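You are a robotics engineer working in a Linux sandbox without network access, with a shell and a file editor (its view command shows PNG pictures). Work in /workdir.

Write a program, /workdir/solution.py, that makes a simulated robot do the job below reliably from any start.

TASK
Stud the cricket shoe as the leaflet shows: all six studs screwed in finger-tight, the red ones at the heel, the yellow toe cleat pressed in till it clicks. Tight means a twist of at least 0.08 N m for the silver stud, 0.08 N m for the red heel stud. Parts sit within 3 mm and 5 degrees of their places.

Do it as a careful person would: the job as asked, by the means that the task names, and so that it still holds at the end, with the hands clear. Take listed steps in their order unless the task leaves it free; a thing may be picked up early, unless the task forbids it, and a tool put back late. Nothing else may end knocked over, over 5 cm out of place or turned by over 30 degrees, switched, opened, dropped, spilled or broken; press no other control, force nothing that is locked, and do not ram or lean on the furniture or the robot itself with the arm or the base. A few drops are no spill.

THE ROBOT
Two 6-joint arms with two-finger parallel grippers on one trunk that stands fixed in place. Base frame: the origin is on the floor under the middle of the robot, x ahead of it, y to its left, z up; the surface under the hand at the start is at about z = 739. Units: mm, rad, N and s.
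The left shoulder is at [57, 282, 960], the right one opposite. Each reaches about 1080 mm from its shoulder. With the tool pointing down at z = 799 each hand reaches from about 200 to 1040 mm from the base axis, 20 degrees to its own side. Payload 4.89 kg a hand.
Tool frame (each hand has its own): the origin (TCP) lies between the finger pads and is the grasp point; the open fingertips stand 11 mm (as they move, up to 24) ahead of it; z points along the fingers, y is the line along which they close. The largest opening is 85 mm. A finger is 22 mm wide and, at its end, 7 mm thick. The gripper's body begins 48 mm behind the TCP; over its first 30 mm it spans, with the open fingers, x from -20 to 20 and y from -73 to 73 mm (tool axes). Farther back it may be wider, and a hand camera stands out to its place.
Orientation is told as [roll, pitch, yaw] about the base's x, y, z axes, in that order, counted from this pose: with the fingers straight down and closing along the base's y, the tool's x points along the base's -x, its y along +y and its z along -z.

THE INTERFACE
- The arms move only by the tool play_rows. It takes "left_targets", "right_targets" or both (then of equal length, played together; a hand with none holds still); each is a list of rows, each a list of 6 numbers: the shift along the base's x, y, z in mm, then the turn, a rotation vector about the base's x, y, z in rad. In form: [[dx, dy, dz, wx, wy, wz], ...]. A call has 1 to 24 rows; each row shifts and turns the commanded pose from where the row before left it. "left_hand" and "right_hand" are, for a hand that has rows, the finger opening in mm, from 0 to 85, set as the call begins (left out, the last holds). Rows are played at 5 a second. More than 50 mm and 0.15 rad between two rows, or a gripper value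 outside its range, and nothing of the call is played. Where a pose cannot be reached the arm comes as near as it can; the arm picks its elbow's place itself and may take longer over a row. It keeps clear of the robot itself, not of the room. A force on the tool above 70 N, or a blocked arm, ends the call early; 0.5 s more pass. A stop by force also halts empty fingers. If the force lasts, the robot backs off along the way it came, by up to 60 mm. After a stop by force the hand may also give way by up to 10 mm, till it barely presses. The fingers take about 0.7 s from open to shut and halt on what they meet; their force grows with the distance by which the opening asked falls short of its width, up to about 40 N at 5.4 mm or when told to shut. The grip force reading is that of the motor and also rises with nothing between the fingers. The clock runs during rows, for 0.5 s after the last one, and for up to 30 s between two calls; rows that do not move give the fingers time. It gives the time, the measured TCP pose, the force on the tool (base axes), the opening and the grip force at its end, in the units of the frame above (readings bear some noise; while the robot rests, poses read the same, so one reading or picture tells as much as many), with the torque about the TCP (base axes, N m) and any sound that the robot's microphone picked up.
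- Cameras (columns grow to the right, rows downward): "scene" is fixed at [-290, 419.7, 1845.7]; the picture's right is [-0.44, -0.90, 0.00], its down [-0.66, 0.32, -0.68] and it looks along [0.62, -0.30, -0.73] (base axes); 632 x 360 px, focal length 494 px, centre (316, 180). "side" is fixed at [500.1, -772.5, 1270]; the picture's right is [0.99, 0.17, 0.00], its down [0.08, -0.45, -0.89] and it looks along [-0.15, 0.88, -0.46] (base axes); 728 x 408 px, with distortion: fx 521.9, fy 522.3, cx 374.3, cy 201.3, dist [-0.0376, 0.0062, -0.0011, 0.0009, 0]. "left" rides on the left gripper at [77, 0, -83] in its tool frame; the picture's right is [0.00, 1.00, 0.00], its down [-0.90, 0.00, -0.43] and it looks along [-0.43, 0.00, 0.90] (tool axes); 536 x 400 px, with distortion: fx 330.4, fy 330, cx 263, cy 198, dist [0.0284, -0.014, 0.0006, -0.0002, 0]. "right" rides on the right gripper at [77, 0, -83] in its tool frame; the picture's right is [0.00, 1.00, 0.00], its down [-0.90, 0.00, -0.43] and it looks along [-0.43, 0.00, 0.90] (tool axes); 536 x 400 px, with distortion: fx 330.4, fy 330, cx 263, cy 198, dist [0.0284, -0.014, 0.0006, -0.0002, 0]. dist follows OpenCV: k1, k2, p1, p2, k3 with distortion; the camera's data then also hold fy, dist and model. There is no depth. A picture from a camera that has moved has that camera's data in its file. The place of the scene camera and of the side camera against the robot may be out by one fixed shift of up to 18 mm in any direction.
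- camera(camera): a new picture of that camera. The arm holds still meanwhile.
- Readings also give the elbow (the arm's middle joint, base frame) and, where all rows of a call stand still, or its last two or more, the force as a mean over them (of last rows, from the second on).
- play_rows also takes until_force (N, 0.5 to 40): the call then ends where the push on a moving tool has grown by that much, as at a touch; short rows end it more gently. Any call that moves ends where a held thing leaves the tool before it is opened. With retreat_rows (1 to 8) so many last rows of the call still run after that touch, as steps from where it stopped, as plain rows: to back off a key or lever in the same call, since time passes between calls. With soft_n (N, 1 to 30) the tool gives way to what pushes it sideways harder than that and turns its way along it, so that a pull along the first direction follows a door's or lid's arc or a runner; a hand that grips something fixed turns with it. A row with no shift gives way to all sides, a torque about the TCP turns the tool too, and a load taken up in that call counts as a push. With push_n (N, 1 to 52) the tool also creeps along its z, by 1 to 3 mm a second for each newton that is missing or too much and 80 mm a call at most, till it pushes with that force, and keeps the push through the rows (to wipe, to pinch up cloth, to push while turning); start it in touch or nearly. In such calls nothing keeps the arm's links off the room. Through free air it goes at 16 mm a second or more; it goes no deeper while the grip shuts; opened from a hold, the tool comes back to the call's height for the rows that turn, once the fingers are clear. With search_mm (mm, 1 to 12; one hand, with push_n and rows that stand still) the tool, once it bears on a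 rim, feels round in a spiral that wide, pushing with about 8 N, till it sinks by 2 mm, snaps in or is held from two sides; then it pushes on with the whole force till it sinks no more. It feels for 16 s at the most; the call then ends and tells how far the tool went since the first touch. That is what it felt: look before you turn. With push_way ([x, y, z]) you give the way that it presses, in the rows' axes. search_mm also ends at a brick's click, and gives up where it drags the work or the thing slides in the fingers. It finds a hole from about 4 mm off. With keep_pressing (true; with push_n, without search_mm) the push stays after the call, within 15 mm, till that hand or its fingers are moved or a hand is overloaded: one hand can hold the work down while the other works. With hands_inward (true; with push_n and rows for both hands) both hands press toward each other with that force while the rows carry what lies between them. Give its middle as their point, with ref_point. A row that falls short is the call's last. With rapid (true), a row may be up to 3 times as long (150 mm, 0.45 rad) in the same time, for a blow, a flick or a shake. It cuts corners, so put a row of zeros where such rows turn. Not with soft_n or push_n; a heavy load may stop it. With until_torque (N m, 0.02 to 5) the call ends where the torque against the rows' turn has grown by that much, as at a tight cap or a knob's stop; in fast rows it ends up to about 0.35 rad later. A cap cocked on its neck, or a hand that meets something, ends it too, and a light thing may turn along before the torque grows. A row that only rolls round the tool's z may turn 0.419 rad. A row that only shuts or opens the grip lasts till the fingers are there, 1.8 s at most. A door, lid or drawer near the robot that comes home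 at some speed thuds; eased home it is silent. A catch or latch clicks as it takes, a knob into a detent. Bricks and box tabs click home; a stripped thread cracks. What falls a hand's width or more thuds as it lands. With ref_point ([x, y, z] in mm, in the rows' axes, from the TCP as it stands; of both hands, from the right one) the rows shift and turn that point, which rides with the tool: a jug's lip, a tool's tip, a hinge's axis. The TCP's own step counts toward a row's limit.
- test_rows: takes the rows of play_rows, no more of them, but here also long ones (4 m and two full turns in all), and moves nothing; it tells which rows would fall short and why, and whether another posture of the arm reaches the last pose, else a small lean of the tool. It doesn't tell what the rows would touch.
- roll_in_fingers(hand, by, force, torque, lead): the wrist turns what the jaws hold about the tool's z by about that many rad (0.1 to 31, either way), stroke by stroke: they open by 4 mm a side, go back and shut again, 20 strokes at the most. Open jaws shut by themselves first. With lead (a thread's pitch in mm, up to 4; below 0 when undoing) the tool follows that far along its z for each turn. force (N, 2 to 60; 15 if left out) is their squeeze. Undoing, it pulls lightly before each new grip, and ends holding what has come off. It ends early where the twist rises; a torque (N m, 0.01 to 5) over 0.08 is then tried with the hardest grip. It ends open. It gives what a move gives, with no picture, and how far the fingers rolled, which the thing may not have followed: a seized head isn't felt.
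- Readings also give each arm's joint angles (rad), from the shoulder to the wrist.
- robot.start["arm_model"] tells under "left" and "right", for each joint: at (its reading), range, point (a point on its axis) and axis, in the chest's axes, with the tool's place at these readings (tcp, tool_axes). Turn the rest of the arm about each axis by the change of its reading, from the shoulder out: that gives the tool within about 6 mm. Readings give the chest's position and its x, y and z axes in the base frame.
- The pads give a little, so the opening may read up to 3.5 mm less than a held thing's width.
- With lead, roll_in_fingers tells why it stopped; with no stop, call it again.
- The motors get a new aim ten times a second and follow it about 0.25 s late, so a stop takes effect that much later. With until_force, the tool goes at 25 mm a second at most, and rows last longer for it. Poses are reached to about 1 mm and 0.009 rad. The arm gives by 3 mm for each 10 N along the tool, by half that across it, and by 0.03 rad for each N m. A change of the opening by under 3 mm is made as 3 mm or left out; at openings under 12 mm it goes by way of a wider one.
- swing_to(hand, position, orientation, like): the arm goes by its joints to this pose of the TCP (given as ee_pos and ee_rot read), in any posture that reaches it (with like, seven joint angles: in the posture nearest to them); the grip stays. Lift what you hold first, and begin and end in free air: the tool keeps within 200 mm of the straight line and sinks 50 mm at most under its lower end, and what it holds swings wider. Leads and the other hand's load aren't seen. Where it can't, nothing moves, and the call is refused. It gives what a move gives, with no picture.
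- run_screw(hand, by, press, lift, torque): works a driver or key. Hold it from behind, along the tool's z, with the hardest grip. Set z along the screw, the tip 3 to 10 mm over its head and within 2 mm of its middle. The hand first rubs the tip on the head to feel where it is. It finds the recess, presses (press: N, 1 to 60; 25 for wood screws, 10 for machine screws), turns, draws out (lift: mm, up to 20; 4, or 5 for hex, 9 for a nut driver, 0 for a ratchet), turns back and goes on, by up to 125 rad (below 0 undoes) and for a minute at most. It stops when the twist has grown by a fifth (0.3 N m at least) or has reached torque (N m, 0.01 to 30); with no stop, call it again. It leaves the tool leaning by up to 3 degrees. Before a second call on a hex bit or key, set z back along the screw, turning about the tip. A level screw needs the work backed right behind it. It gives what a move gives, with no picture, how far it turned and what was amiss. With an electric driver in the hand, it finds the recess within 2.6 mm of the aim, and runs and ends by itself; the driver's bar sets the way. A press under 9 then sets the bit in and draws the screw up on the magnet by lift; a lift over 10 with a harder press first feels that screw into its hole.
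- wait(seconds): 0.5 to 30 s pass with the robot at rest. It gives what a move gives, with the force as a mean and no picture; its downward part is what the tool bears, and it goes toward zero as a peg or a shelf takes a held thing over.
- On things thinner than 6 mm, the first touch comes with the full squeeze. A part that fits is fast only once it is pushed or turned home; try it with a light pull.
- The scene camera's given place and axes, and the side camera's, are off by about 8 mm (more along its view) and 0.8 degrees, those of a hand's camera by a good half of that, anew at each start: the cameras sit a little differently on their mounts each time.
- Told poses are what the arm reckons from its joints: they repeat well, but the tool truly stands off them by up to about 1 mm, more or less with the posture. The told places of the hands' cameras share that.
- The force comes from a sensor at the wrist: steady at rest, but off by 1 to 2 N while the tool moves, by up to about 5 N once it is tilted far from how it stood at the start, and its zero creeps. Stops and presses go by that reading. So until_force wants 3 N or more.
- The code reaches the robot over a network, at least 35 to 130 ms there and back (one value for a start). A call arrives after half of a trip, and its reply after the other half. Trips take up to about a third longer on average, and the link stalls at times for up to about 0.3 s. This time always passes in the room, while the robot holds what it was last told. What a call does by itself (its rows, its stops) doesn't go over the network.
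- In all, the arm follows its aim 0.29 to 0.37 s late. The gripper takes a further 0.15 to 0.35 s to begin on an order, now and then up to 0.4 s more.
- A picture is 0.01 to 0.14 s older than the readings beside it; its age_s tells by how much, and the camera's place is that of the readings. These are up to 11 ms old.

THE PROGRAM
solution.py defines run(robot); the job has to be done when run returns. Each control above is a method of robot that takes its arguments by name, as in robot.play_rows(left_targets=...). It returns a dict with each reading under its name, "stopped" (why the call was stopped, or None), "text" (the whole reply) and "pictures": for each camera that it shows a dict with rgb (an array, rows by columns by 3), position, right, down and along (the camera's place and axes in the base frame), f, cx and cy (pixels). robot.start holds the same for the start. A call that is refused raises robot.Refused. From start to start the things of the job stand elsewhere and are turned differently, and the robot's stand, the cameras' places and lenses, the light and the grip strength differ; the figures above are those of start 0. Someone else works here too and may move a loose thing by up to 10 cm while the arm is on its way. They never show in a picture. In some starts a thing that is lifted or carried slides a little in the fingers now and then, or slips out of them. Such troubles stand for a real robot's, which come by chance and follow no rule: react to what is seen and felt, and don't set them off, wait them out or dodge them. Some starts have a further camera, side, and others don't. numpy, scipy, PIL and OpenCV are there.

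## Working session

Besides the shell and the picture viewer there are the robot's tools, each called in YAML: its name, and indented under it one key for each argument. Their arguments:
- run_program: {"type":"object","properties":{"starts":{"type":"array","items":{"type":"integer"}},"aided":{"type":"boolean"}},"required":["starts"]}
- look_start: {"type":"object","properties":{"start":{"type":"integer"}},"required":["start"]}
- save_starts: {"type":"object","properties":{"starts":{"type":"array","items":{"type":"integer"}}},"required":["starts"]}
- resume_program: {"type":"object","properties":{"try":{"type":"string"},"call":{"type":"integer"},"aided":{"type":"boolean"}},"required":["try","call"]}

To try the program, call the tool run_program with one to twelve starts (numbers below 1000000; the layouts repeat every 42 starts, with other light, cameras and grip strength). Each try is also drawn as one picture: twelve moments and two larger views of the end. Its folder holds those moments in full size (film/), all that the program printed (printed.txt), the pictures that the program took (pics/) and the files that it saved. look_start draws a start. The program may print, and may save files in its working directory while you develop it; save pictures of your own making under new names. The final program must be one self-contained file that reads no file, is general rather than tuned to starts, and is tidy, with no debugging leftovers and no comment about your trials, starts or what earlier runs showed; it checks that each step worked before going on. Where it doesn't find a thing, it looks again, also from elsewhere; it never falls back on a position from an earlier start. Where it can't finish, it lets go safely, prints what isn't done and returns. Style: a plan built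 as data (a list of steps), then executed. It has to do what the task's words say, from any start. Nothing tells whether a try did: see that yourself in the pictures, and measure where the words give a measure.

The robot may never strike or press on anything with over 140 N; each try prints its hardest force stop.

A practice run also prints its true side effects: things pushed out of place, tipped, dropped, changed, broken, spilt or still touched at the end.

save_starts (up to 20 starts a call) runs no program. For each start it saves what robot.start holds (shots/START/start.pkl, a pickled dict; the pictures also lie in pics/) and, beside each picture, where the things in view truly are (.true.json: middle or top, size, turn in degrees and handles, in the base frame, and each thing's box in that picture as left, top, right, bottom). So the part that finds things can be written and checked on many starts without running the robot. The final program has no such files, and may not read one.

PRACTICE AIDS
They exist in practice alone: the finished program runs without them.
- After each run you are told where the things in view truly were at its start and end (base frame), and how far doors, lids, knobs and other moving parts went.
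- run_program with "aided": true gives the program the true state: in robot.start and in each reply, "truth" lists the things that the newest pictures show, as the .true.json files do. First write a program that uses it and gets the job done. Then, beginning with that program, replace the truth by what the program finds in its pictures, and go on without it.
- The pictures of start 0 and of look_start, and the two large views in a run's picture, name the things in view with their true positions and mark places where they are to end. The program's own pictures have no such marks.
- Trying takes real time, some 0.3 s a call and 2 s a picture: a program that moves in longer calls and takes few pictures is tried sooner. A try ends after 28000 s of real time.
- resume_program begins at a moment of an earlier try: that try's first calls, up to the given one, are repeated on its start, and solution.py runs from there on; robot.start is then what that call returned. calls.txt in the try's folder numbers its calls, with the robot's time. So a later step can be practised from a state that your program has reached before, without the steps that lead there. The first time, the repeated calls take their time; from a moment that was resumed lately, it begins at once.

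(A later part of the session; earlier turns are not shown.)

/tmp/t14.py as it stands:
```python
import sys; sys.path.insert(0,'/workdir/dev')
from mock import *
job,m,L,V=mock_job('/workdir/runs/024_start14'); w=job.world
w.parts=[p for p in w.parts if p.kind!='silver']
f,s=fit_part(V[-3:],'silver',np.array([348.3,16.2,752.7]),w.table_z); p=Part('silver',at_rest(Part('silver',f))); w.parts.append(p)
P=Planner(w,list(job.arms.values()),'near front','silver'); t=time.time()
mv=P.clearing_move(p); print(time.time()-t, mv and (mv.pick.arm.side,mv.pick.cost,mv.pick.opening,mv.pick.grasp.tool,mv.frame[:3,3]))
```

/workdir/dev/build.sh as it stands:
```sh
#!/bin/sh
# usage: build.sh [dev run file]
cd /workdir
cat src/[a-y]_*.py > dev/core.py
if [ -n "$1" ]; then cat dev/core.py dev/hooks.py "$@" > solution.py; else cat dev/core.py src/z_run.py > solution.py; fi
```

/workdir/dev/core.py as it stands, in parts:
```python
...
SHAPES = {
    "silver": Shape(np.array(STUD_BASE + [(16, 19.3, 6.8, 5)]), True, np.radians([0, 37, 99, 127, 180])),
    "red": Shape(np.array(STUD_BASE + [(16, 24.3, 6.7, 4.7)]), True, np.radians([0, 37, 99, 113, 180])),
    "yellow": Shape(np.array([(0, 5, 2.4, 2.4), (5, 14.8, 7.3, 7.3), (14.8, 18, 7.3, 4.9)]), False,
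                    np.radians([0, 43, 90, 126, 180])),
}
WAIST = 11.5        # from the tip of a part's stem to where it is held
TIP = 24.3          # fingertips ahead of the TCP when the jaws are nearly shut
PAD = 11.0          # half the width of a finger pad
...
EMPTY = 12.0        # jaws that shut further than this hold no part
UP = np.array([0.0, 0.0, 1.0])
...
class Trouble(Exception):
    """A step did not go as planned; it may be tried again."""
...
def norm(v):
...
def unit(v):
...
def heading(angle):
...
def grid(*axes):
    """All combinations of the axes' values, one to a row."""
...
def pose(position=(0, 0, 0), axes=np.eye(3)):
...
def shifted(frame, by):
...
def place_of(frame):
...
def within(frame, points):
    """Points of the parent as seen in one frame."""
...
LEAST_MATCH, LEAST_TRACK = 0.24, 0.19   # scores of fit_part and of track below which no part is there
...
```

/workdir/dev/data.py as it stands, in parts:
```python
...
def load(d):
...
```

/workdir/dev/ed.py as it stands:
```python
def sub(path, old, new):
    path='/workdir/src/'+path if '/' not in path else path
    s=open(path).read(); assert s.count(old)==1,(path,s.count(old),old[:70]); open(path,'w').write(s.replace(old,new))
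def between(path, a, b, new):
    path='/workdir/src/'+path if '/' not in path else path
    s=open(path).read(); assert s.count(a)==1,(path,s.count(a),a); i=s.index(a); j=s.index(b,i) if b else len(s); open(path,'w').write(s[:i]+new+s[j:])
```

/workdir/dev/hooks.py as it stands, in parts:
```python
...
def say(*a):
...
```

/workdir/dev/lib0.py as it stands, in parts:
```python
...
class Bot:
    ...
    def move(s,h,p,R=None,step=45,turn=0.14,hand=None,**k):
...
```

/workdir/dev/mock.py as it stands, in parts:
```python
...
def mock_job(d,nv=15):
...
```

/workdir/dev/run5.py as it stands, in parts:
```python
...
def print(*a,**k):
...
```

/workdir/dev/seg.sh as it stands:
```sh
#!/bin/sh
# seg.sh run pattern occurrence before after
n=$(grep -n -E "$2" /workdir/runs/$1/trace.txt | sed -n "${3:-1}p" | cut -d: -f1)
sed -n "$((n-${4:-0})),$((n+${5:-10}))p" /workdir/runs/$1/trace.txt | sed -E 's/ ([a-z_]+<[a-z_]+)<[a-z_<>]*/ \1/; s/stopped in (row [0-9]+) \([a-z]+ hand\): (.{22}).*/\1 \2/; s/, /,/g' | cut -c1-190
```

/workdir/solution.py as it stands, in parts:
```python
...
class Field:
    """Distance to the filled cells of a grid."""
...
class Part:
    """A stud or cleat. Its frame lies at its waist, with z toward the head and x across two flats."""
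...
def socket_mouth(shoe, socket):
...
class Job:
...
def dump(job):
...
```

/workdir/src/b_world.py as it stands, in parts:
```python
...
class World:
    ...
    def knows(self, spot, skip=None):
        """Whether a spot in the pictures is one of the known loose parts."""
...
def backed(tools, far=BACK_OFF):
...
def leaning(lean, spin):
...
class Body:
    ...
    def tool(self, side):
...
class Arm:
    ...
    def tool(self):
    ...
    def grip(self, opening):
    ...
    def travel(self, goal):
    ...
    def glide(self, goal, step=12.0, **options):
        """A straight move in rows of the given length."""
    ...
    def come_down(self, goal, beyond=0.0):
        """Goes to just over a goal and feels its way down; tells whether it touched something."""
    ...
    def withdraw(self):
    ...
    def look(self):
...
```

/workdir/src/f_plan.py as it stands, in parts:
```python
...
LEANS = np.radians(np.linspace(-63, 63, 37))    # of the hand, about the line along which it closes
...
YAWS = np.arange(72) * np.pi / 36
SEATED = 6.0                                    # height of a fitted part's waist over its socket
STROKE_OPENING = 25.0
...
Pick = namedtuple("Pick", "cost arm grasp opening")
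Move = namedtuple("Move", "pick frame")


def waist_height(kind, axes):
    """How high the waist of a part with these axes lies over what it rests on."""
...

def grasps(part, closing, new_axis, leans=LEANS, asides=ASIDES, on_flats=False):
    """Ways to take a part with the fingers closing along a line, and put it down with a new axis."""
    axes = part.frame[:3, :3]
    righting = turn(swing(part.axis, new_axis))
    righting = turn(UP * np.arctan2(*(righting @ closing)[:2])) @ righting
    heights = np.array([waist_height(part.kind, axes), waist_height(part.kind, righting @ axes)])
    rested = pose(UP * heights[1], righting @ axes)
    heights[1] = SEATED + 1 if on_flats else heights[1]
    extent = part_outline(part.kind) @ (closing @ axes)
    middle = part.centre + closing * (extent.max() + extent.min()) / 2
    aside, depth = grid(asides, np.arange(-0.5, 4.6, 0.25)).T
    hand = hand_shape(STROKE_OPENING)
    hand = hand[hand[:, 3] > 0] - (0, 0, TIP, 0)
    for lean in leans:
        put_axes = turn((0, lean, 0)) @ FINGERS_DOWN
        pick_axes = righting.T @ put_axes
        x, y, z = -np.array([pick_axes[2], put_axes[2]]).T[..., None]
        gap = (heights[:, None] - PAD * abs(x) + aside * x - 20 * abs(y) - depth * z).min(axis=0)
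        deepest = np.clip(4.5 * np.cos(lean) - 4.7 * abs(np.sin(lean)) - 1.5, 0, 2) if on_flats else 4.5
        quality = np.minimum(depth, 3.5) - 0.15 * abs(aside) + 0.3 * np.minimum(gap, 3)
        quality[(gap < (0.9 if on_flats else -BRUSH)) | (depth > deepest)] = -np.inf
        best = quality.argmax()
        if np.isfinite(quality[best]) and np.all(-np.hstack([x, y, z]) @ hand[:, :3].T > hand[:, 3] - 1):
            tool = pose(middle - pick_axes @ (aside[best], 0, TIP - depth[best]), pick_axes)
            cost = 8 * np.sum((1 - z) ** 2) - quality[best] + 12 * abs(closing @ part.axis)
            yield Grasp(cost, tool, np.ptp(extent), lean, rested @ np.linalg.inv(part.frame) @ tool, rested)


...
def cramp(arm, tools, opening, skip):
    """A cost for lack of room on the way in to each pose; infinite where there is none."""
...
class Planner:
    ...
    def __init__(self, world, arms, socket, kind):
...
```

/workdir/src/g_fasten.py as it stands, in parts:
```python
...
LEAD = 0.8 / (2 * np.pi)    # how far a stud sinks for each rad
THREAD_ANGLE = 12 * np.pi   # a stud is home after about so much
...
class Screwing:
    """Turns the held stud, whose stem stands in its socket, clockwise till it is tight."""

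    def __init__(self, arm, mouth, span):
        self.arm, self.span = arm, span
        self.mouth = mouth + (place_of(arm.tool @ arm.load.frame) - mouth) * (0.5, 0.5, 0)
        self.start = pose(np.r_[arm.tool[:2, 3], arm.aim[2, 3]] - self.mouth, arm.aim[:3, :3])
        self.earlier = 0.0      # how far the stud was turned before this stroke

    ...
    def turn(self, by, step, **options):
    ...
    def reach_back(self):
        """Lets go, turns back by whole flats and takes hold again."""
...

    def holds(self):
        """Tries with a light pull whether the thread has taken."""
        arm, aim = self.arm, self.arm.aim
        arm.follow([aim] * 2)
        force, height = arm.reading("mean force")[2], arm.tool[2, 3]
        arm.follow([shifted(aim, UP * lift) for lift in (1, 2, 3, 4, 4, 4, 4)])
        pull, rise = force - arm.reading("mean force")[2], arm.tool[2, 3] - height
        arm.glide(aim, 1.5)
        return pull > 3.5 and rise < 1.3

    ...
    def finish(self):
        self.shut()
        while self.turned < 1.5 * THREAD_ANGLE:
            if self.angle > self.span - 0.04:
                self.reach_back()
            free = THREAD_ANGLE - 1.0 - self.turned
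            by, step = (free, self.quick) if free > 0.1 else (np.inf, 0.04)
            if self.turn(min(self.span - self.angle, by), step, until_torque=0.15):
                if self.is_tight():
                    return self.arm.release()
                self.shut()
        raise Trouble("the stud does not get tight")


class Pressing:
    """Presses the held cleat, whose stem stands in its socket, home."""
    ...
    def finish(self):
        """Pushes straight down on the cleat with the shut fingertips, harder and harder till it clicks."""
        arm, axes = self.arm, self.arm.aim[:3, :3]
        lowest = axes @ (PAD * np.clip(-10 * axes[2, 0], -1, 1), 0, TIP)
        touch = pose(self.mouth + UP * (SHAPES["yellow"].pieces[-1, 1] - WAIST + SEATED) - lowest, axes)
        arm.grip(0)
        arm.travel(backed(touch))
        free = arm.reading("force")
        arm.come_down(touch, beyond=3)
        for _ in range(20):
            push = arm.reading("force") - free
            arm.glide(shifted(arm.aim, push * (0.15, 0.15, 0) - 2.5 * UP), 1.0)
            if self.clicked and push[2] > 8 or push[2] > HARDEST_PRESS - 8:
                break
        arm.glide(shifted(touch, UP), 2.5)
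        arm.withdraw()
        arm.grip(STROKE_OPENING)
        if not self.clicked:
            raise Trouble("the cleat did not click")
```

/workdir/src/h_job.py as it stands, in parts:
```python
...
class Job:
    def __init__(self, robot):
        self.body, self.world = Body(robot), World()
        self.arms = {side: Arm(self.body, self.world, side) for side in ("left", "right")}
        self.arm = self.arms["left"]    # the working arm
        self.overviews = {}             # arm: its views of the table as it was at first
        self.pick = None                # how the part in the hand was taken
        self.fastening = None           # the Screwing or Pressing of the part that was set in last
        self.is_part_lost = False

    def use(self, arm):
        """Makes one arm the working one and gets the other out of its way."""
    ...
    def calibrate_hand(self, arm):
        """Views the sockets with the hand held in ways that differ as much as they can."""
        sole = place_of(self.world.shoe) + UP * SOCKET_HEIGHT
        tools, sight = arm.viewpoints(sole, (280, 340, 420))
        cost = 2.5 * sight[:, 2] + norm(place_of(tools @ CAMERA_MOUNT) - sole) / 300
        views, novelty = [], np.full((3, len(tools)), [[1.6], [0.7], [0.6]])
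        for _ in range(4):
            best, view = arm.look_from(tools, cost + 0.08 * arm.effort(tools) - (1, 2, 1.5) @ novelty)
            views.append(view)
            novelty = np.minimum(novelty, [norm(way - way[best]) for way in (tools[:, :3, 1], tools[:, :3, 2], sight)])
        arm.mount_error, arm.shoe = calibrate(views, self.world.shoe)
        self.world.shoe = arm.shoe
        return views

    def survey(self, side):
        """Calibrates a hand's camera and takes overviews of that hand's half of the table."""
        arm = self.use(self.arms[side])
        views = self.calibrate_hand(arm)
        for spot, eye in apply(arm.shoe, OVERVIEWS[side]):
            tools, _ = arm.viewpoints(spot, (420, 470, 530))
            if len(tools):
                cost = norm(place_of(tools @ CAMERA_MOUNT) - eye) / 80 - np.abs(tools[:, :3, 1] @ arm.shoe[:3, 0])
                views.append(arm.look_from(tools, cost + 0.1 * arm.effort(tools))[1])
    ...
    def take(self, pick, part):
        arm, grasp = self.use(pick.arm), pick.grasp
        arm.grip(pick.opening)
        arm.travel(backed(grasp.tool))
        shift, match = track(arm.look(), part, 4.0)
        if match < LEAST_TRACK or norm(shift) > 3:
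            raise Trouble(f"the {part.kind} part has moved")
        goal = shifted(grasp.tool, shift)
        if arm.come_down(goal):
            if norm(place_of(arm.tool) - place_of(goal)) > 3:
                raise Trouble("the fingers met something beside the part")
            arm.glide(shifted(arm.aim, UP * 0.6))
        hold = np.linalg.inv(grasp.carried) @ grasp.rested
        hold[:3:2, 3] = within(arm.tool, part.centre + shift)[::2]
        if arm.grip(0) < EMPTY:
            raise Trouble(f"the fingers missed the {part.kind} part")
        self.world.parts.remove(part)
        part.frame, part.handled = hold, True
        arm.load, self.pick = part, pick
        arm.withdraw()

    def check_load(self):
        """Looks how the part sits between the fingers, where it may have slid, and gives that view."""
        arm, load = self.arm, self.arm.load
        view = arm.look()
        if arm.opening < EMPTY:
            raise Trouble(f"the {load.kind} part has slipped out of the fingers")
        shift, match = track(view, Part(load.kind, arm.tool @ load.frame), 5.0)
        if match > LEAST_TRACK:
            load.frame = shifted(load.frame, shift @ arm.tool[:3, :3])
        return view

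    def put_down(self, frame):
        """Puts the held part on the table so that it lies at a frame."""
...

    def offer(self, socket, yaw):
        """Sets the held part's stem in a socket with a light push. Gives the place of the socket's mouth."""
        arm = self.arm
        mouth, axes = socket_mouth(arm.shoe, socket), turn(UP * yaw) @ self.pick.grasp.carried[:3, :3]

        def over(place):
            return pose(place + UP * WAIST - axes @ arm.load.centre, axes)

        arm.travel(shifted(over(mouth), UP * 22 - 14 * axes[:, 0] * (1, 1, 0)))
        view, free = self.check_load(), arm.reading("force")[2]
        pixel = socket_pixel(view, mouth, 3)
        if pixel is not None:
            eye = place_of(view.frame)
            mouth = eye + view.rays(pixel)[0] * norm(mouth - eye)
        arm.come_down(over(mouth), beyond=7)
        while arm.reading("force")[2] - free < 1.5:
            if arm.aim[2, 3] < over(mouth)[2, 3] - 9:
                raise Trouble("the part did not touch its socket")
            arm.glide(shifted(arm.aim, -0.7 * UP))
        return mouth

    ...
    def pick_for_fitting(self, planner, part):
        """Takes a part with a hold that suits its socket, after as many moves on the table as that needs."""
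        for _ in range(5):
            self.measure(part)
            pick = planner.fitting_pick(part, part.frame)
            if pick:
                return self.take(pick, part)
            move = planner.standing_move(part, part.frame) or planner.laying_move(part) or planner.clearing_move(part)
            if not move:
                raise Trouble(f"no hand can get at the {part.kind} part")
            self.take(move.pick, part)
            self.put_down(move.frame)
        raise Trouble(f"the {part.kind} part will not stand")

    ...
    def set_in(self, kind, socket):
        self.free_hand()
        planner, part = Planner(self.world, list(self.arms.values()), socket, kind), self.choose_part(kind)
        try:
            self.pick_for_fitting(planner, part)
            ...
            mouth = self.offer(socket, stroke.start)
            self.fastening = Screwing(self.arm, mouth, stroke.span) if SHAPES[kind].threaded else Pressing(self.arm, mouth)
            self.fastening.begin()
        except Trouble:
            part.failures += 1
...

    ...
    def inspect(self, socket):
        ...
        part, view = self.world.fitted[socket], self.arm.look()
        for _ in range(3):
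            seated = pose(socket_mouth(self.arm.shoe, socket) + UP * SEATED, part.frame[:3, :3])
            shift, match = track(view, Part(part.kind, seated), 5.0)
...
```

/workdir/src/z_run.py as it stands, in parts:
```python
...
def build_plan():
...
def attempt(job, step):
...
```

```bash
cd /workdir && python - <<'EOF'
import sys; sys.path.insert(0,'dev')
from ed import *
# screwing: mend a shallow hold
sub('g_fasten.py','''    def __init__(self, arm, mouth, span):
        self.arm, self.span = arm, span
''','''    def __init__(self, arm, mouth, span, height):
        self.arm, self.span = arm, span
        self.height = height    # of the tool over the tip of the stem, with the hold as planned
''')
sub('g_fasten.py','''    def holds(self):''','''    def mend_hold(self):
        """Takes hold anew, lower down, if the stud has slid toward the fingertips or out of them."""
        slid = self.arm.tool[2, 3] - (self.mouth[2] + self.height - LEAD * self.turned)
        if slid > 1.5 or not EMPTY < self.arm.opening < STROKE_OPENING - 4:
            self.start[2, 3] = min(self.start[2, 3], self.height)
            self.reach_back()

    def holds(self):''')
between('g_fasten.py','''        for _ in range(3):
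            self.turn(min(self.span, 2''','''            free = THREAD''','''        for _ in range(4):
            self.mend_hold()
            self.turn(min(self.span, 2 * np.pi / 3) - self.angle, 0.12, until_torque=0.2)
            if self.arm.opening > EMPTY:
                if self.holds():
                    return
                self.turn(-self.angle, 0.12)
                self.start[2, 3] -= 0.6
        raise Trouble("the stud's thread did not take")

    def finish(self):
        while self.turned < 1.5 * THREAD_ANGLE:
            self.mend_hold()
            if self.angle > self.span - 0.04:
                self.reach_back()
''')
sub('g_fasten.py','''        arm, axes = self.arm, self.arm.aim[:3, :3]
        lowest = axes @ (PAD * np.clip(-10 * axes[2, 0], -1, 1), 0, TIP)
        touch = pose(self.mouth + UP * (SHAPES["yellow"].pieces[-1, 1] - WAIST + SEATED) - lowest, axes)
''','''        arm = self.arm
        touch = fingertips_on(self.mouth + UP * (SHAPES["yellow"].pieces[-1, 1] - WAIST + SEATED), arm.aim[:3, :3])
''')
sub('f_plan.py','''def grasps(part, closing''','''def fingertips_on(point, axes):
    """Tool poses with these axes that lay the lowest edge of the shut fingertips on a point."""
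    edge = PAD * np.clip(-10 * axes[..., 2, :1], -1, 1)
    return pose(point - edge * axes[..., 0] - TIP * axes[..., 2], axes)


def grasps(part, closing''')
sub('f_plan.py',"- 1.5, 0, 2) if","- 1.5, 0, 2.5) if")
sub('f_plan.py','''Move = namedtuple("Move", "pick frame")
''','''Move = namedtuple("Move", "pick frame")
Drag = namedtuple("Drag", "cost arm touch shift")
''')
open('src/f_plan.py','a').write('''
    def drag(self, part):
        """A way to draw the part into the open under the shut fingertips; or None."""
        shifts = 30 * heading(YAWS[::3])
        ways = part.centre + shifts[:, None] * np.linspace(0.2, 1, 5)[:, None]
        room = np.minimum(self.world.room(ways, part), within(self.world.table_edge, ways)[..., 1] - 15)
        freedom = np.minimum(room, 25).mean(axis=1) + 2 * np.minimum(room.min(axis=1), 10)
        lean, yaw = grid(LEANS[::3], YAWS[::3]).T
        top = part.centre + UP * waist_height(part.kind, -part.frame[:3, :3])
        tools, drags = fingertips_on(top, turn(np.outer(yaw, UP)) @ leaning(np.outer(lean, (0, 1, 0)), 0)), []
        for arm, way in product(self.arms, np.argsort(-freedom)[:4]):
            cost = sum(cramp(arm, shifted(tools, shifts[way] * t), 0, part) for t in (0, 0.5, 1)) + 20 * abs(lean)
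            if np.isfinite(cost.min()):
                drags.append(Drag(cost.min() - freedom[way], arm, tools[cost.argmin()], shifts[way]))
        return min(drags, key=lambda drag: drag.cost, default=None)
''')
sub('h_job.py','''        if match < LEAST_TRACK or norm(shift) > 3:
            raise Trouble(f"the {part.kind} part has moved")
''','''        if match < LEAST_TRACK and part.failures:
            shift = np.zeros(3)     # it is hidden from here, so go by the close views
        elif match < LEAST_TRACK or norm(shift) > 3:
            raise Trouble(f"the {part.kind} part is not seen in front of the fingers")
''')
sub('h_job.py','''        if match > LEAST_TRACK:
            load.frame = shifted(load.frame, shift @ arm.tool[:3, :3])
''','''        if match > LEAST_TRACK:     # one view gives no depth, but parts slide mostly along the fingers
            load.frame = shifted(load.frame, shift @ arm.tool[:3, :3] * (0.35, 1, 2.2))
''')
sub('h_job.py','''    def offer(self, socket, yaw):''','''    def draw_out(self, part, drag):
        """Lays the shut fingertips on a part that they can't get around, and draws it along the table."""
        if not drag:
            raise Trouble(f"no hand can get at the {part.kind} part")
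        arm = self.use(drag.arm)
        arm.grip(0)
        arm.travel(backed(drag.touch))
        if arm.come_down(drag.touch, beyond=5):
            arm.glide(shifted(arm.aim, -UP))
            arm.glide(shifted(arm.aim, drag.shift), 2.0, until_force=12)
            part.frame = shifted(part.frame, (place_of(arm.tool) - place_of(drag.touch)) * (0.7, 0.7, 0))
        arm.withdraw()
        arm.grip(STROKE_OPENING)

    def offer(self, socket, yaw):''')
sub('h_job.py','''            if not move:
                raise Trouble(f"no hand can get at the {part.kind} part")
            self.take(move.pick, part)
            self.put_down(move.frame)
''','''            if move:
                self.take(move.pick, part)
                self.put_down(move.frame)
            else:
                self.draw_out(part, planner.drag(part))
''')
sub('h_job.py','''            self.fastening = Screwing(self.arm, mouth, stroke.span) if SHAPES[kind].threaded else Pressing(self.arm, mouth)
''','''            if SHAPES[kind].threaded:
                self.fastening = Screwing(self.arm, mouth, stroke.span, self.pick.grasp.carried[2, 3])
            else:
                self.fastening = Pressing(self.arm, mouth)
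''')
EOF
sh dev/build.sh src/z_run.py dev/run5.py; cat >> /tmp/t14.py <<'EOF'
t=time.time(); d=P.drag(p); print(time.time()-t,d.cost,d.arm.side,d.touch,d.shift)
EOF
python /tmp/t14.py; cat src/d_survey.py
```

```text
0.8306756019592285 None
1.220898151397705 -30.50477816005686 left [[ -1.     0.     0.   348.13]
 [  0.     1.     0.    16.4 ]
 [  0.     0.    -1.   787.25]
 [  0.     0.     0.     1.  ]] [-15.   -25.98   0.  ]


# ---------------------------------------------------------------- surveying the table

def ramp(value, none, full):
    return np.clip((value - none) / (full - none), 0, 1)


def chroma(view):
    """Per pixel: log red over green, log green, log blue over green."""
    logs = np.log(cv2.GaussianBlur(view.rgb, (0, 0), 0.8) + 5)
    return logs - logs[..., 1:2] * np.float32((1, 0, 1))


def table_chroma(views, shoe):
    """The commonest colour on the table in front of the shoe."""
    points = apply(shoe, grid(range(-280, 280, 8), range(-250, -70, 8), [0]))[None]
    seen = np.vstack([view.sample(chroma(view), points)[0] for view in views])
    seen = seen[seen[:, 1] > 3.4]
    alike = norm(seen[::40, None, ::2] - seen[:, ::2]) < 0.05
    return seen[alike[alike.sum(axis=1).argmax()]].mean(axis=0)


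def blot(mask, pixels):
    cv2.fillConvexPoly(mask, cv2.convexHull(np.rint(pixels).astype(np.int32)), 0)


def interpret(view, table, shoe):
    """Sorts a view's pixels by what they show, and marks those that hand and shoe leave clear."""
    red, light, blue = np.moveaxis(chroma(view) - np.float32(table), 2, 0)
    view.shows = {
        "table": ramp(np.hypot(red * 1.3, blue), 0.09, 0.06) * ramp(light, -0.95, -0.8),
        "wood": ramp(red, 0.1, 0.22) * ramp(red, 0.75, 0.55) * ramp(blue + red, -0.35, -0.15),
        "red": ramp(red, 0.55, 1.1),
        "deep red": ramp(red, 1.05, 1.3),
        "yellow": ramp(red, 0.05, 0.15) * ramp(red, 0.6, 0.5) * ramp(blue + red, -0.12, -0.36),
        "silver": ramp(blue, 0.03, 0.1) * ramp(abs(red - 0.06), 0.18, 0.12) * ramp(light, -0.6, -0.3),
    }
    clear = np.ones(light.shape, np.uint8)
    ends = np.vstack([np.eye(3), -np.eye(3)])
    for sign in (1, -1):
        finger = hand_shape(view.opening)
        finger = finger[(sign * finger[:, 1] > 0) & (finger[:, 2] > -60)]
        outline = (finger[:, None, :3] + finger[:, None, 3:] * ends * (1, 0.4, 1)).reshape(-1, 3)
        blot(clear, view.project(apply(view.tool, outline)))
    for pair in zip(SHOE_SECTIONS, SHOE_SECTIONS[1:]):
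        corners = apply(shoe, [(x, sign * y, z) for x, half, under in pair for sign in (1, -1)
                               for y, z in ((0.75 * half, under), (half, 125), (half, SOCKET_HEIGHT))])
        if np.any(within(view.frame, corners)[:, 2] > 20):
            blot(clear, view.project(corners))
    view.clear = cv2.erode(clear, np.ones((7, 7), np.uint8), borderValue=0).astype(np.float32)
    return view


def vote(views, colour, points):
    """The share of the views with a clear sight that show a colour at the points."""
    clear = np.array([view.sample(view.clear, points) for view in views])
    shown = np.array([view.sample(view.shows[colour], points) for view in views])
    return (shown * clear).sum(axis=0) / (clear.sum(axis=0) + 0.1)


def table_points(shoe, step, height):
    xs, ys = np.arange(-440, 440, step), np.arange(-330, 260, step)
    return apply(shoe, grid(xs, ys, [height])).reshape(len(xs), len(ys), 3)


def fit_block(views, frame, size):
    """Moves a block's frame till its outline matches the views. Also gives its share of wood."""
    ground = place_of(frame) + square(size[0] / 2 + 30, 2.0)
    wood, lines = [], []
    for view in views:
        climb = place_of(view.frame) - ground
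        line = ground + np.multiply.outer(np.linspace(0, size[2], 4), climb / climb[..., 2:])
        telling = view.sample(view.clear * (1 - np.maximum(view.shows["red"], view.shows["yellow"])), ground) > 0.9
        telling &= outline_distance(frame, size, line).min(axis=0) < 14
        wood.append(view.sample(view.shows["wood"], ground)[telling])
        lines.append(line[:, telling])
    wood, lines = np.concatenate(wood), np.concatenate(lines, axis=1)

    def cover(x):
        return ramp(outline_distance(frame @ yawed((x[0], x[1], 0), x[2]), size, lines).min(axis=0), 2.5, -2.5)

    x = least_squares(lambda x: np.r_[cover(x) - wood, x * (0.5, 0.5, 20)], np.zeros(3),
                      x_scale=(3, 3, 0.05), max_nfev=15, ftol=1e-4).x
    return frame @ yawed((x[0], x[1], 0), x[2]), (cover(x) @ wood + 50) / (cover(x).sum() + 50)


def find_blocks(views, shoe):
    step = 2.0
    points = table_points(shoe, step, BLOCK_HEIGHT)
    wood = np.float32(ramp(vote(views, "wood", points), 0.5, 0.9))
    best = []
    for length, yaw in product(BLOCK_LENGTHS, np.arange(0, np.pi, np.pi / 45)):
        size = (length, BLOCK_WIDTH, BLOCK_HEIGHT)
        distance = outline_distance(yawed((0, 0, 0), yaw), size, square(100, step))
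        inside, around = distance < -1, (distance > 2) & (distance < 9)
        match = cv2.filter2D(wood, -1, inside / inside.sum() - 0.5 * around / around.sum(), borderType=cv2.BORDER_CONSTANT)
        middle = points[np.unravel_index(match.argmax(), match.shape)] - UP * BLOCK_HEIGHT
        best.append((match.max(), pose(middle, shoe[:3, :3] @ turn(yaw * UP)), size))
    blocks = []
    for match, frame, size in sorted(best, key=lambda entry: -entry[0]):
        if match > 0.7 and all(size != known and box_distance(other, known, place_of(frame)) > 10 for other, known in blocks):
            blocks.append((fit_block(views, frame, size)[0], size))
    return blocks


def front_edge(cells, mask):
    """A frame on the straight front edge of a mask, with y pointing into it, and the edge's span."""
    edge = cells[np.arange(len(cells)), mask.argmax(axis=1)][mask.any(axis=1)]
    lines = [yawed(a, np.arctan2(b[1] - a[1], b[0] - a[0])) for a, b in combinations(edge[::2], 2)]
    line = max(lines, key=lambda line: ramp(abs(within(line, edge)[:, 1]), 12, 4).sum())
    along, off, _ = within(line, edge).T
    return line, (along[abs(off) < 12].min(), along[abs(off) < 12].max())


def map_clutter(views, world):
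    """Space that other things may fill, since no view sees the table through it, and the table's edge."""
    step, corner = 8.0, np.array([-600.0, -440.0, 4.0])
    cells = corner + step * grid(range(151), range(110), [0]).reshape(151, 110, 3)
    ground = apply(world.shoe, cells)
    bare = [cv2.erode(view.shows["table"], np.ones((2, 2))) * view.clear for view in views]

    def seen_through(height):
        return np.any([view.sample(mask, ground + UP * height) > 0.8 for view, mask in zip(views, bare)], axis=0)

    filled = ~seen_through(0)
    seen = np.any([view.sample(view.clear, ground) > 0.8 for view in views], axis=0)
    table_edge, _ = front_edge(ground, ndimage.binary_opening(~filled, np.ones((3, 3))))
    filled &= within(table_edge, ground)[..., 1] > 1.5 * step
    filled &= world.shoe_field(cells + UP * (SOCKET_HEIGHT - 20)) > np.where(seen, 30, 130)
    for frame, size in world.boxes():
        filled &= outline_distance(frame, size, ground) > 12
    for part in part_like_spots(views, world, 0.5):
        filled &= norm((ground - part.centre)[..., :2]) > 20
    labels, _ = ndimage.label(ndimage.binary_opening(filled, np.ones((2, 2))))
    filled = (labels > 0) & (np.bincount(labels.ravel())[labels] > 8)
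    layers, overhang = [filled], ndimage.binary_dilation(filled, iterations=2)
    for height in np.arange(step, TALLEST_THING, step):
        layers.append(ndimage.binary_dilation(layers[-1]) & overhang & ~seen_through(height))
    layers = np.dstack(layers)

    paper = filled & (vote(views, "silver", ground) > 0.3) & (cells[..., 1] > 0) & (abs(cells[..., 0]) < 280)
    if paper.any(axis=1).sum() > 30:
        foot, (first, last) = front_edge(ground, paper)
        along, behind, _ = np.moveaxis(within(foot, ground), 2, 0)
        leaflet = (along > first - 40) & (along < last + 40) & (behind > -35)
        layers[leaflet] = np.arange(layers.shape[2]) * step < LEAFLET_SLOPE * (behind[leaflet, None] + 4)
    return Field(corner, step, layers), table_edge


def part_like_spots(views, world, least, earlier=None):
    """Spots of the size and colour of a part, but for those in earlier views, the clearest first."""
    points = table_points(world.shoe, 2.0, 10)
    for frame, size in world.boxes():
        points[..., 2] += (size[2] - 2) * ramp(outline_distance(frame, size, points), 2, -8)
    off_bolts = norm(points[:, :, None] - apply(world.boxes()[0][0], PLATE_BOLTS)).min(axis=2) > 11
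    spots = []
    for kind, colour in (("silver", "silver"), ("red", "deep red"), ("yellow", "yellow")):
        share = vote(views, colour, points) * (off_bolts | (kind != "silver"))
        if earlier:
            share = np.maximum(share - vote(earlier, colour, points), 0)
        score = ndimage.gaussian_filter(share, 2) - 1.3 * ndimage.gaussian_filter(share, 9)
        peaks = (score == ndimage.maximum_filter(score, 9)) & (score > least)
        spots += [(value, Part(kind, pose(place))) for value, place in zip(score[peaks], points[peaks])]
    return [part for _, part in sorted(spots, key=lambda spot: -spot[0])]


def spot_parts(views, world):
    """The parts that the views show on the table, with rough places, the clearest first."""
    return [part for part in part_like_spots(views, world, 0.3)
            if within(world.table_edge, part.centre)[1] > 0
            and world.clutter(within(world.shoe, part.centre) * (1, 1, 0)) > 14]


def spot_newcomers(views, earlier, world):
    """Parts that the earlier views do not show, also where they lie close to other things."""
    return [part for part in part_like_spots(views, world, 0.2, earlier)
            if within(world.table_edge, part.centre)[1] > 0]
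```

```bash
cd /workdir && grep -l "pickle.load" dev/run*.py; head -20 dev/run4.py; ls -d runs/*start27*; cat dev/t_sur.py; grep -n "camera" runs/024_start14/trace.txt | tail -3
```

```text
def run(robot):
    job=Job(robot); a=job.arms['left']; c=np.array([752,-284,745.])
    def tr(): t=min(job.body.truth,key=lambda t:norm(t['centre']-c)); print(a.opening,a.reading('gripper_force'),a.reading('force'),place_of(a.tool),t['centre'],t['yaw'],t['tilt'],t['foot_top_z'])
    a.look(); tr()
    for w in (19.5,16.4,13.3,0): a.grip(w); a.look(); tr()
    dump(job)
runs/010_start27
from data import *
ims=[]
for d in sys.argv[1:]:
    t=time.time(); L,V,w=surveyed(d)
    tr={x['name']:x for v in V for x in v.truth}
    C=[(v,p.kind,p.centre) for v,p in part_like_spots(V[:NV],w,.27) if within(w.table_edge,p.centre)[1]>0]; out=[]; false=[]
    T=L['truth0'][:7]; used=set()
    for x in T:
        m=[(norm((c[2]-x['centre'])[:2]),k) for k,c in enumerate(C) if c[1]==x['name'].split()[0]]
        e,k=min(m); out.append('%.2f/%.0f'%(C[k][0],e) if e<15 else 'MISS'); used.add(k)
    false=['%s%.2f@%d,%d'%(c[1][0],c[0],*within(w.shoe,c[2])[:2]) for k,c in enumerate(C) if k not in used and w.clutter(within(w.shoe,c[2])*(1,1,0))>14]
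    print(d[-7:],round(time.time()-t,1),*out,'| false',*false)
    F=w.clutter.table==0; H=(F*(np.arange(F.shape[2])+1)*8).max(2)
    im=cv2.applyColorMap((H*255/280).astype(np.uint8),cv2.COLORMAP_TURBO)[...,::-1].copy(); im[H==0]=0
    im=cv2.resize(im.transpose(1,0,2)[::-1],None,fx=3,fy=3,interpolation=0)
    def px(p): q=(p-w.clutter.corner)/8; return int(q[0]*3+1),int((109-q[1])*3+1)
    for s in SOCKET_POINTS: cv2.circle(im,px(s),3,(255,255,255),1)
    for x in L['truth0'][:7]: cv2.circle(im,px(within(w.shoe,np.array(x['centre']))),2,(255,0,255),-1)
    for x in tr.values():
        if x['size'][0]>25:
            c=within(w.shoe,apply(yawed(x['centre'],np.radians(x['yaw'])),np.array([(-1,-1,0),(1,-1,0),(1,1,0),(-1,1,0)])*np.array(x['size'])/2))
            cv2.polylines(im,[np.array([px(p) for p in c])],True,(255,255,255),1); cv2.putText(im,str(int(x['size'][2])),px(c.mean(0)),0,.3,(255,255,255))
    ims.append(label(im,d[-7:]))
save(tile(ims,4))
505:408 camera right view 102
507:410 camera right view 103
509:412 camera right view 104
```

```bash
cd /workdir && cat > dev/mk_state.py <<'EOF'
# mk_state.py RUNDIR  -> dev/state.py (embedded world for resume tests)
from mock import *
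import zlib,base64
job,m,L,V=mock_job('/workdir/runs/'+sys.argv[1]); w=job.world
S=dict(shoe=w.shoe.tolist(),blocks=[(f.tolist(),s) for f,s in w.blocks],edge=w.table_edge.tolist(),filled=(w.clutter.table==0).tolist(),
  parts=[(p.kind,p.frame.tolist()) for p in w.parts],cal={s:[x.tolist() for x in L['cal'][s]]+[[v for v in V if v.side==s][0].table.tolist()] for s in L['cal']})
open('/workdir/dev/state.py','w').write('''
import zlib,base64,json
S=json.loads(zlib.decompress(base64.b64decode(%r)))
def restore(robot):
    job=Job(robot); w=job.world; A=np.array
    w.shoe=A(S["shoe"]); w.blocks=[(A(f),tuple(s)) for f,s in S["blocks"]]; w.table_edge=A(S["edge"])
    w.clutter=Field((-600.0,-440.0,4.0),8.0,A(S["filled"])); w.parts=[Part(k,A(f)) for k,f in S["parts"]]
    for s,a in job.arms.items(): a.mount_error,a.shoe,a.table_colour=map(A,S["cal"][s])
    return job
'''%base64.b64encode(zlib.compress(json.dumps(S).encode())))
EOF
cd dev && python mk_state.py 024_start14 && cat > run7.py <<'EOF'

def run(robot):
    job=restore(robot); w=job.world; job.arm=job.arms["right"]
    w.parts=[p for p in w.parts if p.kind!="silver"]+[Part("silver",pose((348,16,753)))]
    for s in ("far ball","far front","near ball"): w.fitted[s]=Part("silver",pose(socket_mouth(w.shoe,s)+UP*SEATED))
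    try:
        for step in build_plan()[13:16]: print(step.what,attempt(job,step._replace(tries=2)))
    finally: dump(job)
EOF
cd .. && sh dev/build.sh src/z_run.py dev/run5.py dev/state.py dev/run7.py; ls -la solution.py; grep -n -m1 -B3 "no hand can" runs/024_start14/trace.txt | cut -c1-80
```

```text
-rw-r--r-- 1 agent agent 134554 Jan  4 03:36 solution.py
391-333 689.0 r travel<look_from<close_views 5 [328.5, -22.2, 817.5] [0.525, 0.0
392-334 camera right view 65
393-   > fit_part silver [348.34  16.58 752.99] tilt 100 match 0.41 off guess [ 
394:PRINT Trying to set a silver stud in the near front socket: no hand can get 
```

resume_program:
  try: "024_start14"
  call: 334
  aided: true

```text
start 14: the program crashed; ended at 770 s after 37 calls; force stops 0; side effects: none; picture: runs/025_start14/film.png
truly, at the start (base frame, mm): silver stud middle [420.0, 139.0, 755.0], turned 71.0 degrees; silver stud middle [372.0, -44.0, 755.0], turned 60.0 degrees; silver stud middle [297.0, -155.0, 755.0], turned 40.0 degrees; silver stud middle [405.0, -295.0, 755.0], turned 155.0 degrees; red heel stud middle [433.0, 55.0, 753.0], turned 162.0 degrees; red heel stud middle [310.0, -199.0, 753.0], turned 29.0 degrees; yellow toe cleat middle [345.0, 37.0, 752.0], turned -163.0 degrees; black riser middle [443.0, -375.0, 766.0], turned -88.0 degrees; dark side brush middle [562.0, -415.0, 761.0], turned -92.0 degrees; long stud block middle [381.0, -163.0, 754.0], turned -92.0 degrees; orange clamp knob middle [353.0, -382.0, 753.0], turned -92.0 degrees; stud leaflet middle [758.0, -26.0, 877.0], turned -110.0 degrees; orange nozzle middle [438.0, 256.0, 789.0], turned -94.0 degrees; long air duct middle [612.0, 319.0, 805.0], turned -89.0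 degrees; short air duct middle [610.0, 249.0, 778.0], turned -89.0 degrees; orange nozzle middle [486.0, 329.0, 789.0], turned -94.0 degrees
truly, at the end (base frame, mm): silver stud middle [498.0, -84.0, 921.0], turned 143.0 degrees; silver stud middle [349.0, 18.0, 753.0], turned 160.0 degrees; silver stud middle [553.0, -134.0, 921.0], turned -158.0 degrees; silver stud middle [559.0, -86.0, 921.0], turned -35.0 degrees; red heel stud middle [433.0, 55.0, 753.0], turned 162.0 degrees; red heel stud middle [310.0, -199.0, 753.0], turned 29.0 degrees; yellow toe cleat middle [345.0, 37.0, 752.0], turned -163.0 degrees; charcoal filter middle [400.0, 557.0, 770.0], turned -88.0 degrees; flat tread brush middle [358.0, -513.0, 765.0], turned -94.0 degrees; filter hood middle [396.0, 437.0, 755.0], turned -92.0 degrees
silver stud in the near front socket: no silver part is where one was seen.
Traceback (most recent call last):
  File "solution.py", line 1870, in run
    for step in build_plan()[13:16]: print(step.what,attempt(job,step._replace(tries=2)))
                                                     ~~~~~~~^^^^^^^^^^^^^^^^^^^^^^^^^^^^
  File "solution.py", line 1805, in attempt
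    step.action(job, *step.arguments)
    ~~~~~~~~~~~^^^^^^^^^^^^^^^^^^^^^^
  File "solution.py", line 1821, in _f
    say("=====",socket,job.body.readings["t"]); return _fit(job,kind,socket)
                                                       ~~~~^^^^^^^^^^^^^^^^^
  File "solution.py", line 1708, in set_in
    planner, part = Planner(self.world, list(self.arms.values()), socket, kind), self.choose_part(kind)
                                                                                 ~~~~~~~~~~~~~~~~^^^^^^
  File "solution.py", line 1571, in choose_part
    self.search()
    ~~~~~~~~~~~^^
  File "solution.py", line 1852, in _s
    say("SEARCH from",within(job.world.shoe,place_of(job.arm.tool))); old=list(job.world.parts); _search(job)
                                                                                                 ~~~~~~~^^^^^
  File "solution.py", line 1541, in search
    for earlier in self.overviews[arm]:
                   ~~~~~~~~~~~~~~^^^^^
KeyError: <<run_path>.Arm object at 0x7fd929c46270>
```

```bash
cd /workdir && sh dev/seg.sh 025_start14 "=====" 1 0 70 | grep -v "camera\|look_from"
```

```text
===== near front 689.1
   > fit_part silver [348.16  16.22 752.39] tilt 100 match 0.43 off guess [ 0.16  0.22 -0.61]
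7 706.0 r travel<park 19 [390.3,-499.8,1199.9] [0.002,0.0,-0.003] F [0.9,0.6,0.1] Tz -0.01 w 85.3 0.1
8 707.9 l grip<draw_out 1 [390.1,499.9,1200.0] [0.002,0.002,0.002] F [0.0,-0.3,0.2] Tz 0.0 w 0.0 32.8
9 712.0 l travel<draw_out 17 [347.9,15.9,830.1] [0.0,-0.183,-2.098] F [-0.9,0.2,-0.4] Tz 0.0 w 0.0 32.5
10 714.3 l glide<come_down 4 [345.2,10.8,795.7] [0.0,-0.183,-2.096] F [-0.4,0.6,1.0] Tz 0.01 w 0.0 32.5
11 718.3 l glide<come_down 18 [345.1,10.7,785.7] [-0.002,-0.183,-2.094] F [-0.6,-0.4,0.8] Tz 0.01 w 0.0 33.1 row 17 the force on the tool 
12 719.4 l glide<draw_out 2 [345.2,10.7,785.7] [0.0,-0.183,-2.094] F [-1.1,-0.3,3.1] Tz 0.0 w 0.0 33.3
13 723.3 l glide<draw_out 16 [330.3,-15.1,785.0] [0.0,-0.183,-2.096] F [-0.8,1.3,-0.1] Tz 0.03 w 0.0 32.9
14 725.2 l withdraw<draw_out 6 [333.4,-9.3,827.3] [0.0,-0.183,-2.096] F [-0.4,0.1,-0.9] Tz -0.01 w 0.0 32.8
15 726.6 l grip<draw_out 1 [333.3,-9.3,827.3] [0.0,-0.183,-2.096] F [-0.5,0.2,-0.7] Tz 0.0 w 24.8 0.2
   > fit_part silver [348.15  16.58 752.55] tilt 99 match 0.45 off guess [ 0.4   2.59 -2.51]
22 739.3 l grip<draw_out 1 [315.6,2.2,824.8] [0.3,-0.204,-2.074] F [-0.7,0.0,-0.4] Tz 0.02 w 0.0 33.2
23 740.8 l travel<draw_out 4 [348.4,16.4,830.6] [0.004,-0.182,-2.091] F [-0.8,-0.4,-0.7] Tz 0.0 w 0.0 33.5
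24 743.1 l glide<come_down 4 [344.5,11.0,795.9] [0.004,-0.18,-2.091] F [-0.5,0.2,0.0] Tz 0.01 w 0.0 33.2
25 746.9 l glide<come_down 18 [344.4,11.2,785.7] [0.004,-0.18,-2.091] F [-1.0,-0.2,0.7] Tz 0.03 w 0.0 32.9 row 16 the force on the tool 
26 748.0 l glide<draw_out 2 [344.5,11.1,785.7] [0.004,-0.18,-2.091] F [-1.1,-0.1,2.9] Tz 0.02 w 0.0 32.8
27 751.9 l glide<draw_out 16 [329.8,-14.9,784.7] [0.004,-0.18,-2.091] F [-1.0,0.6,-0.1] Tz 0.03 w 0.0 32.9
28 753.8 l withdraw<draw_out 6 [332.7,-9.0,827.1] [0.0,-0.183,-2.096] F [-0.9,0.3,0.0] Tz 0.02 w 0.0 32.9
29 755.1 l grip<draw_out 1 [332.7,-9.0,827.2] [0.0,-0.183,-2.096] F [-1.1,0.6,-0.3] Tz 0.03 w 24.8 0.1
   > fit_part silver [341.59   1.08 756.65] tilt 147 match 0.07 off guess [4.05 2.66 4.11]
PRINT Trying to set a silver stud in the near front socket: no silver part is where one was seen.
===== near front 761.2
SEARCH from [ -59.8  -214.69   80.24]
36 768.0 l travel<park 17 [389.6,500.1,1199.5] [-0.002,-0.004,-0.002] F [-0.4,-0.7,0.1] Tz 0.0 w 24.8 0.0
37 769.6 l grip<search 1 [389.6,500.0,1199.5] [-0.002,-0.004,-0.003] F [0.0,-0.7,0.0] Tz -0.01 w 85.3 0.2
```

```bash
cd /workdir && python - <<'EOF'
import sys; sys.path.insert(0,'dev')
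from ed import *
sub('f_plan.py','''            cost = sum(cramp(arm, shifted(tools, shifts[way] * t), 0, part) for t in (0, 0.5, 1)) + 20 * abs(lean)
            if np.isfinite(cost.min()):
                drags.append(Drag(cost.min() - freedom[way], arm, tools[cost.argmin()], shifts[way]))
''','''            behind = shifted(tools, -4 * unit(shifts[way]))
            cost = sum(cramp(arm, shifted(behind, shifts[way] * t), 0, part) for t in (0, 0.5, 1)) + 20 * abs(lean)
            cost += arm.random.uniform(0, 2 + 3 * part.failures, len(cost))
            if np.isfinite(cost.min()):
                drags.append(Drag(cost.min() - freedom[way], arm, behind[cost.argmin()], shifts[way]))
''')
sub('h_job.py','''            arm.glide(shifted(arm.aim, -UP))
            arm.glide(shifted(arm.aim, drag.shift), 2.0, until_force=12)
            part.frame = shifted(part.frame, (place_of(arm.tool) - place_of(drag.touch)) * (0.7, 0.7, 0))
''','''            arm.glide(shifted(arm.aim, -2.5 * UP))
            arm.glide(shifted(arm.aim, drag.shift), 2.0, until_force=15)
            part.frame = shifted(part.frame, (place_of(arm.tool) - place_of(drag.touch)) * (0.55, 0.55, 0))
''')
EOF
cat >> dev/run7.py <<'EOF'
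def _stub(job):
    say("STUB SEARCH"); job.arm.look()
    for t in job.body.truth:
        p=Part(t["name"].split()[0],pose(t["centre"]))
        if t["size"][0]<20 and p.kind in SHAPES and t["centre"][2]<850 and not job.world.knows(p): job.world.parts.append(p)
    job.is_part_lost=False
Job.search=_stub
EOF
sed -i 's/tries=2/tries=4/' dev/run7.py; sh dev/build.sh src/z_run.py dev/run5.py dev/state.py dev/run7.py
```

```text
(no output)
```

resume_program:
  try: "024_start14"
  call: 334
  aided: true

```text
start 14: the program ran to its end; ended at 1103 s after 203 calls; force stops 0; side effects: none; picture: runs/026_start14/film.png
truly, at the start (base frame, mm): silver stud middle [420.0, 139.0, 755.0], turned 71.0 degrees; silver stud middle [372.0, -44.0, 755.0], turned 60.0 degrees; silver stud middle [297.0, -155.0, 755.0], turned 40.0 degrees; silver stud middle [405.0, -295.0, 755.0], turned 155.0 degrees; red heel stud middle [433.0, 55.0, 753.0], turned 162.0 degrees; red heel stud middle [310.0, -199.0, 753.0], turned 29.0 degrees; yellow toe cleat middle [345.0, 37.0, 752.0], turned -163.0 degrees; black riser middle [443.0, -375.0, 766.0], turned -88.0 degrees; dark side brush middle [562.0, -415.0, 761.0], turned -92.0 degrees; long stud block middle [381.0, -163.0, 754.0], turned -92.0 degrees; orange clamp knob middle [353.0, -382.0, 753.0], turned -92.0 degrees; stud leaflet middle [758.0, -26.0, 877.0], turned -110.0 degrees; orange nozzle middle [438.0, 256.0, 789.0], turned -94.0 degrees; long air duct middle [612.0, 319.0, 805.0], turned -89.0 degrees; short air duct middle [610.0, 249.0, 778.0], turned -89.0 degrees; orange nozzle middle [486.0, 329.0, 789.0], turned -94.0 degrees
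truly, at the end (base frame, mm): silver stud middle [498.0, -84.0, 921.0], turned 143.0 degrees; silver stud middle [499.0, -132.0, 921.0], turned -100.0 degrees; silver stud middle [553.0, -134.0, 921.0], turned -158.0 degrees; silver stud middle [559.0, -86.0, 921.0], turned -35.0 degrees; red heel stud middle [433.0, 55.0, 753.0], turned 162.0 degrees; red heel stud middle [310.0, -199.0, 753.0], turned 29.0 degrees; yellow toe cleat middle [345.0, 37.0, 752.0], turned -163.0 degrees; long stud block middle [381.0, -163.0, 754.0], turned -92.0 degrees; stud leaflet middle [758.0, -26.0, 877.0], turned -110.0 degrees; short stud block middle [388.0, 67.0, 754.0], turned -92.0 degrees; black riser middle [443.0, -375.0, 766.0], turned -88.0 degrees; dark side brush middle [562.0, -415.0, 761.0], turned -92.0 degrees; orange clamp knob middle [353.0, -382.0, 753.0], turned -92.0 degrees; flat tread brush middle [358.0, -513.0, 765.0], turned -94.0 degrees; orange nozzle middle [438.0, 256.0, 789.0], turned -94.0 degrees
silver stud in the near front socket: no silver part is where one was seen.
silver stud in the near front socket: no silver part is where one was seen.
silver stud in the near front socket: the left hand was stopped: stopped in row 18 (left hand): the held thing left the tool.
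set a silver stud in the near front socket
tighten the near front stud
inspect the near front stud
```

```bash
cd /workdir && sh dev/seg.sh 026_start14 "=====" 1 0 60 | grep -v "camera\|look_from"
```

```text
===== near front 689.1
   > fit_part silver [348.43  16.08 752.5 ] tilt 99 match 0.41 off guess [ 0.43  0.08 -0.5 ]
7 703.1 r grip<draw_out 1 [353.9,-22.5,818.3] [-0.379,0.105,-2.18] F [0.2,-0.3,0.3] Tz -0.02 w 0.0 33.1
8 705.0 r travel<draw_out 6 [350.4,19.4,830.1] [0.002,-0.187,-1.832] F [0.2,0.2,0.4] Tz 0.0 w 0.0 32.9
9 707.2 r glide<come_down 4 [349.5,13.5,795.8] [0.002,-0.187,-1.832] F [-0.1,0.7,0.7] Tz 0.04 w 0.0 33.4
10 710.8 r glide<come_down 18 [349.4,13.7,787.5] [0.002,-0.187,-1.832] F [0.0,0.6,1.4] Tz 0.02 w 0.0 33.8 row 15 the force on the tool 
11 711.9 r glide<draw_out 2 [349.4,13.6,787.1] [0.004,-0.183,-1.833] F [0.1,-0.3,7.8] Tz 0.0 w 0.0 33.0
12 715.8 r glide<draw_out 16 [334.2,-12.4,784.8] [0.002,-0.187,-1.833] F [0.2,0.7,0.6] Tz 0.0 w 0.0 32.8
13 717.7 r withdraw<draw_out 6 [335.4,-6.5,827.6] [0.002,-0.187,-1.833] F [0.6,0.9,0.3] Tz -0.01 w 0.0 32.4
14 719.0 r grip<draw_out 1 [335.4,-6.5,827.6] [0.002,-0.187,-1.833] F [0.5,1.0,0.3] Tz -0.01 w 24.8 0.1
   > fit_part silver [345.95   2.53 752.1 ] tilt 99 match 0.10 off guess [ 5.53  0.63 -0.41]
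PRINT Trying to set a silver stud in the near front socket: no silver part is where one was seen.
===== near front 724.9
STUB SEARCH
   > fit_part silver [348.3   16.52 752.49] tilt 99 match 0.41 off guess [-0.7  -1.48 -0.51]
28 743.9 r travel<park 16 [390.3,-500.3,1199.8] [0.002,-0.002,-0.002] F [0.0,0.7,0.3] Tz 0.0 w 24.8 0.1
29 745.8 l grip<draw_out 1 [390.2,499.7,1199.9] [0.002,0.002,0.002] F [-0.7,0.0,0.2] Tz 0.0 w 0.0 30.3
30 749.7 l travel<draw_out 16 [350.0,19.7,829.9] [-0.004,-0.182,-1.833] F [-1.2,0.7,-0.3] Tz 0.02 w 0.0 30.1
31 752.0 l glide<come_down 4 [348.7,13.7,796.0] [-0.004,-0.182,-1.831] F [-0.7,0.4,0.1] Tz 0.02 w 0.0 30.0
32 755.3 l glide<come_down 18 [348.9,13.9,787.5] [-0.004,-0.182,-1.831] F [-0.2,0.0,0.1] Tz 0.01 w 0.0 30.5 row 13 the force on the tool 
33 756.4 l glide<draw_out 2 [348.7,13.9,787.2] [-0.002,-0.182,-1.831] F [-0.2,-0.2,5.7] Tz 0.02 w 0.0 31.7
34 760.2 l glide<draw_out 16 [333.6,-12.2,784.9] [-0.004,-0.182,-1.831] F [-0.4,0.3,-0.4] Tz 0.0 w 0.0 30.0
35 762.1 l withdraw<draw_out 6 [335.1,-5.6,827.4] [-0.004,-0.182,-1.831] F [-1.5,0.7,-0.6] Tz 0.03 w 0.0 30.1
36 763.4 l grip<draw_out 1 [335.1,-5.5,827.4] [-0.004,-0.182,-1.831] F [-1.4,0.8,-0.7] Tz 0.02 w 24.8 0.1
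   > fit_part silver [348.27  16.78 752.92] tilt 99 match 0.42 off guess [ 0.34 -1.2  -2.14]
43 776.5 l grip<draw_out 1 [343.0,-21.7,824.5] [-0.215,-0.042,-2.131] F [-0.9,-0.4,0.0] Tz -0.03 w 0.0 33.6
44 782.0 l travel<draw_out 24 [349.2,16.0,829.4] [-0.038,0.148,1.155] F [-0.3,-0.1,-0.3] Tz 0.0 w 0.0 33.5
45 783.5 l travel<draw_out 4 [350.3,20.3,830.5] [-0.004,0.183,1.567] F [0.0,0.3,1.1] Tz -0.02 w 0.0 32.8
46 785.8 l glide<come_down 4 [349.9,14.2,796.0] [-0.004,0.183,1.567] F [-1.1,0.0,0.0] Tz 0.03 w 0.0 33.2
47 789.4 l glide<come_down 18 [350.1,14.2,787.4] [-0.004,0.183,1.567] F [-0.9,-0.3,0.6] Tz 0.02 w 0.0 32.8 row 15 the force on the tool 
48 790.5 l glide<draw_out 2 [350.4,14.3,787.1] [-0.005,0.183,1.567] F [-0.5,0.3,4.7] Tz 0.02 w 0.0 31.0
49 794.4 l glide<draw_out 16 [335.2,-11.6,785.0] [-0.004,0.183,1.567] F [-0.1,0.2,-0.1] Tz 0.0 w 0.0 32.6
50 796.3 l withdraw<draw_out 6 [334.8,-5.7,827.1] [-0.004,0.183,1.567] F [-0.3,0.7,0.0] Tz -0.01 w 0.0 33.0
51 797.8 l grip<draw_out 1 [334.9,-5.7,827.0] [-0.002,0.182,1.569] F [-1.1,-0.1,-0.7] Tz 0.01 w 24.8 0.1
```

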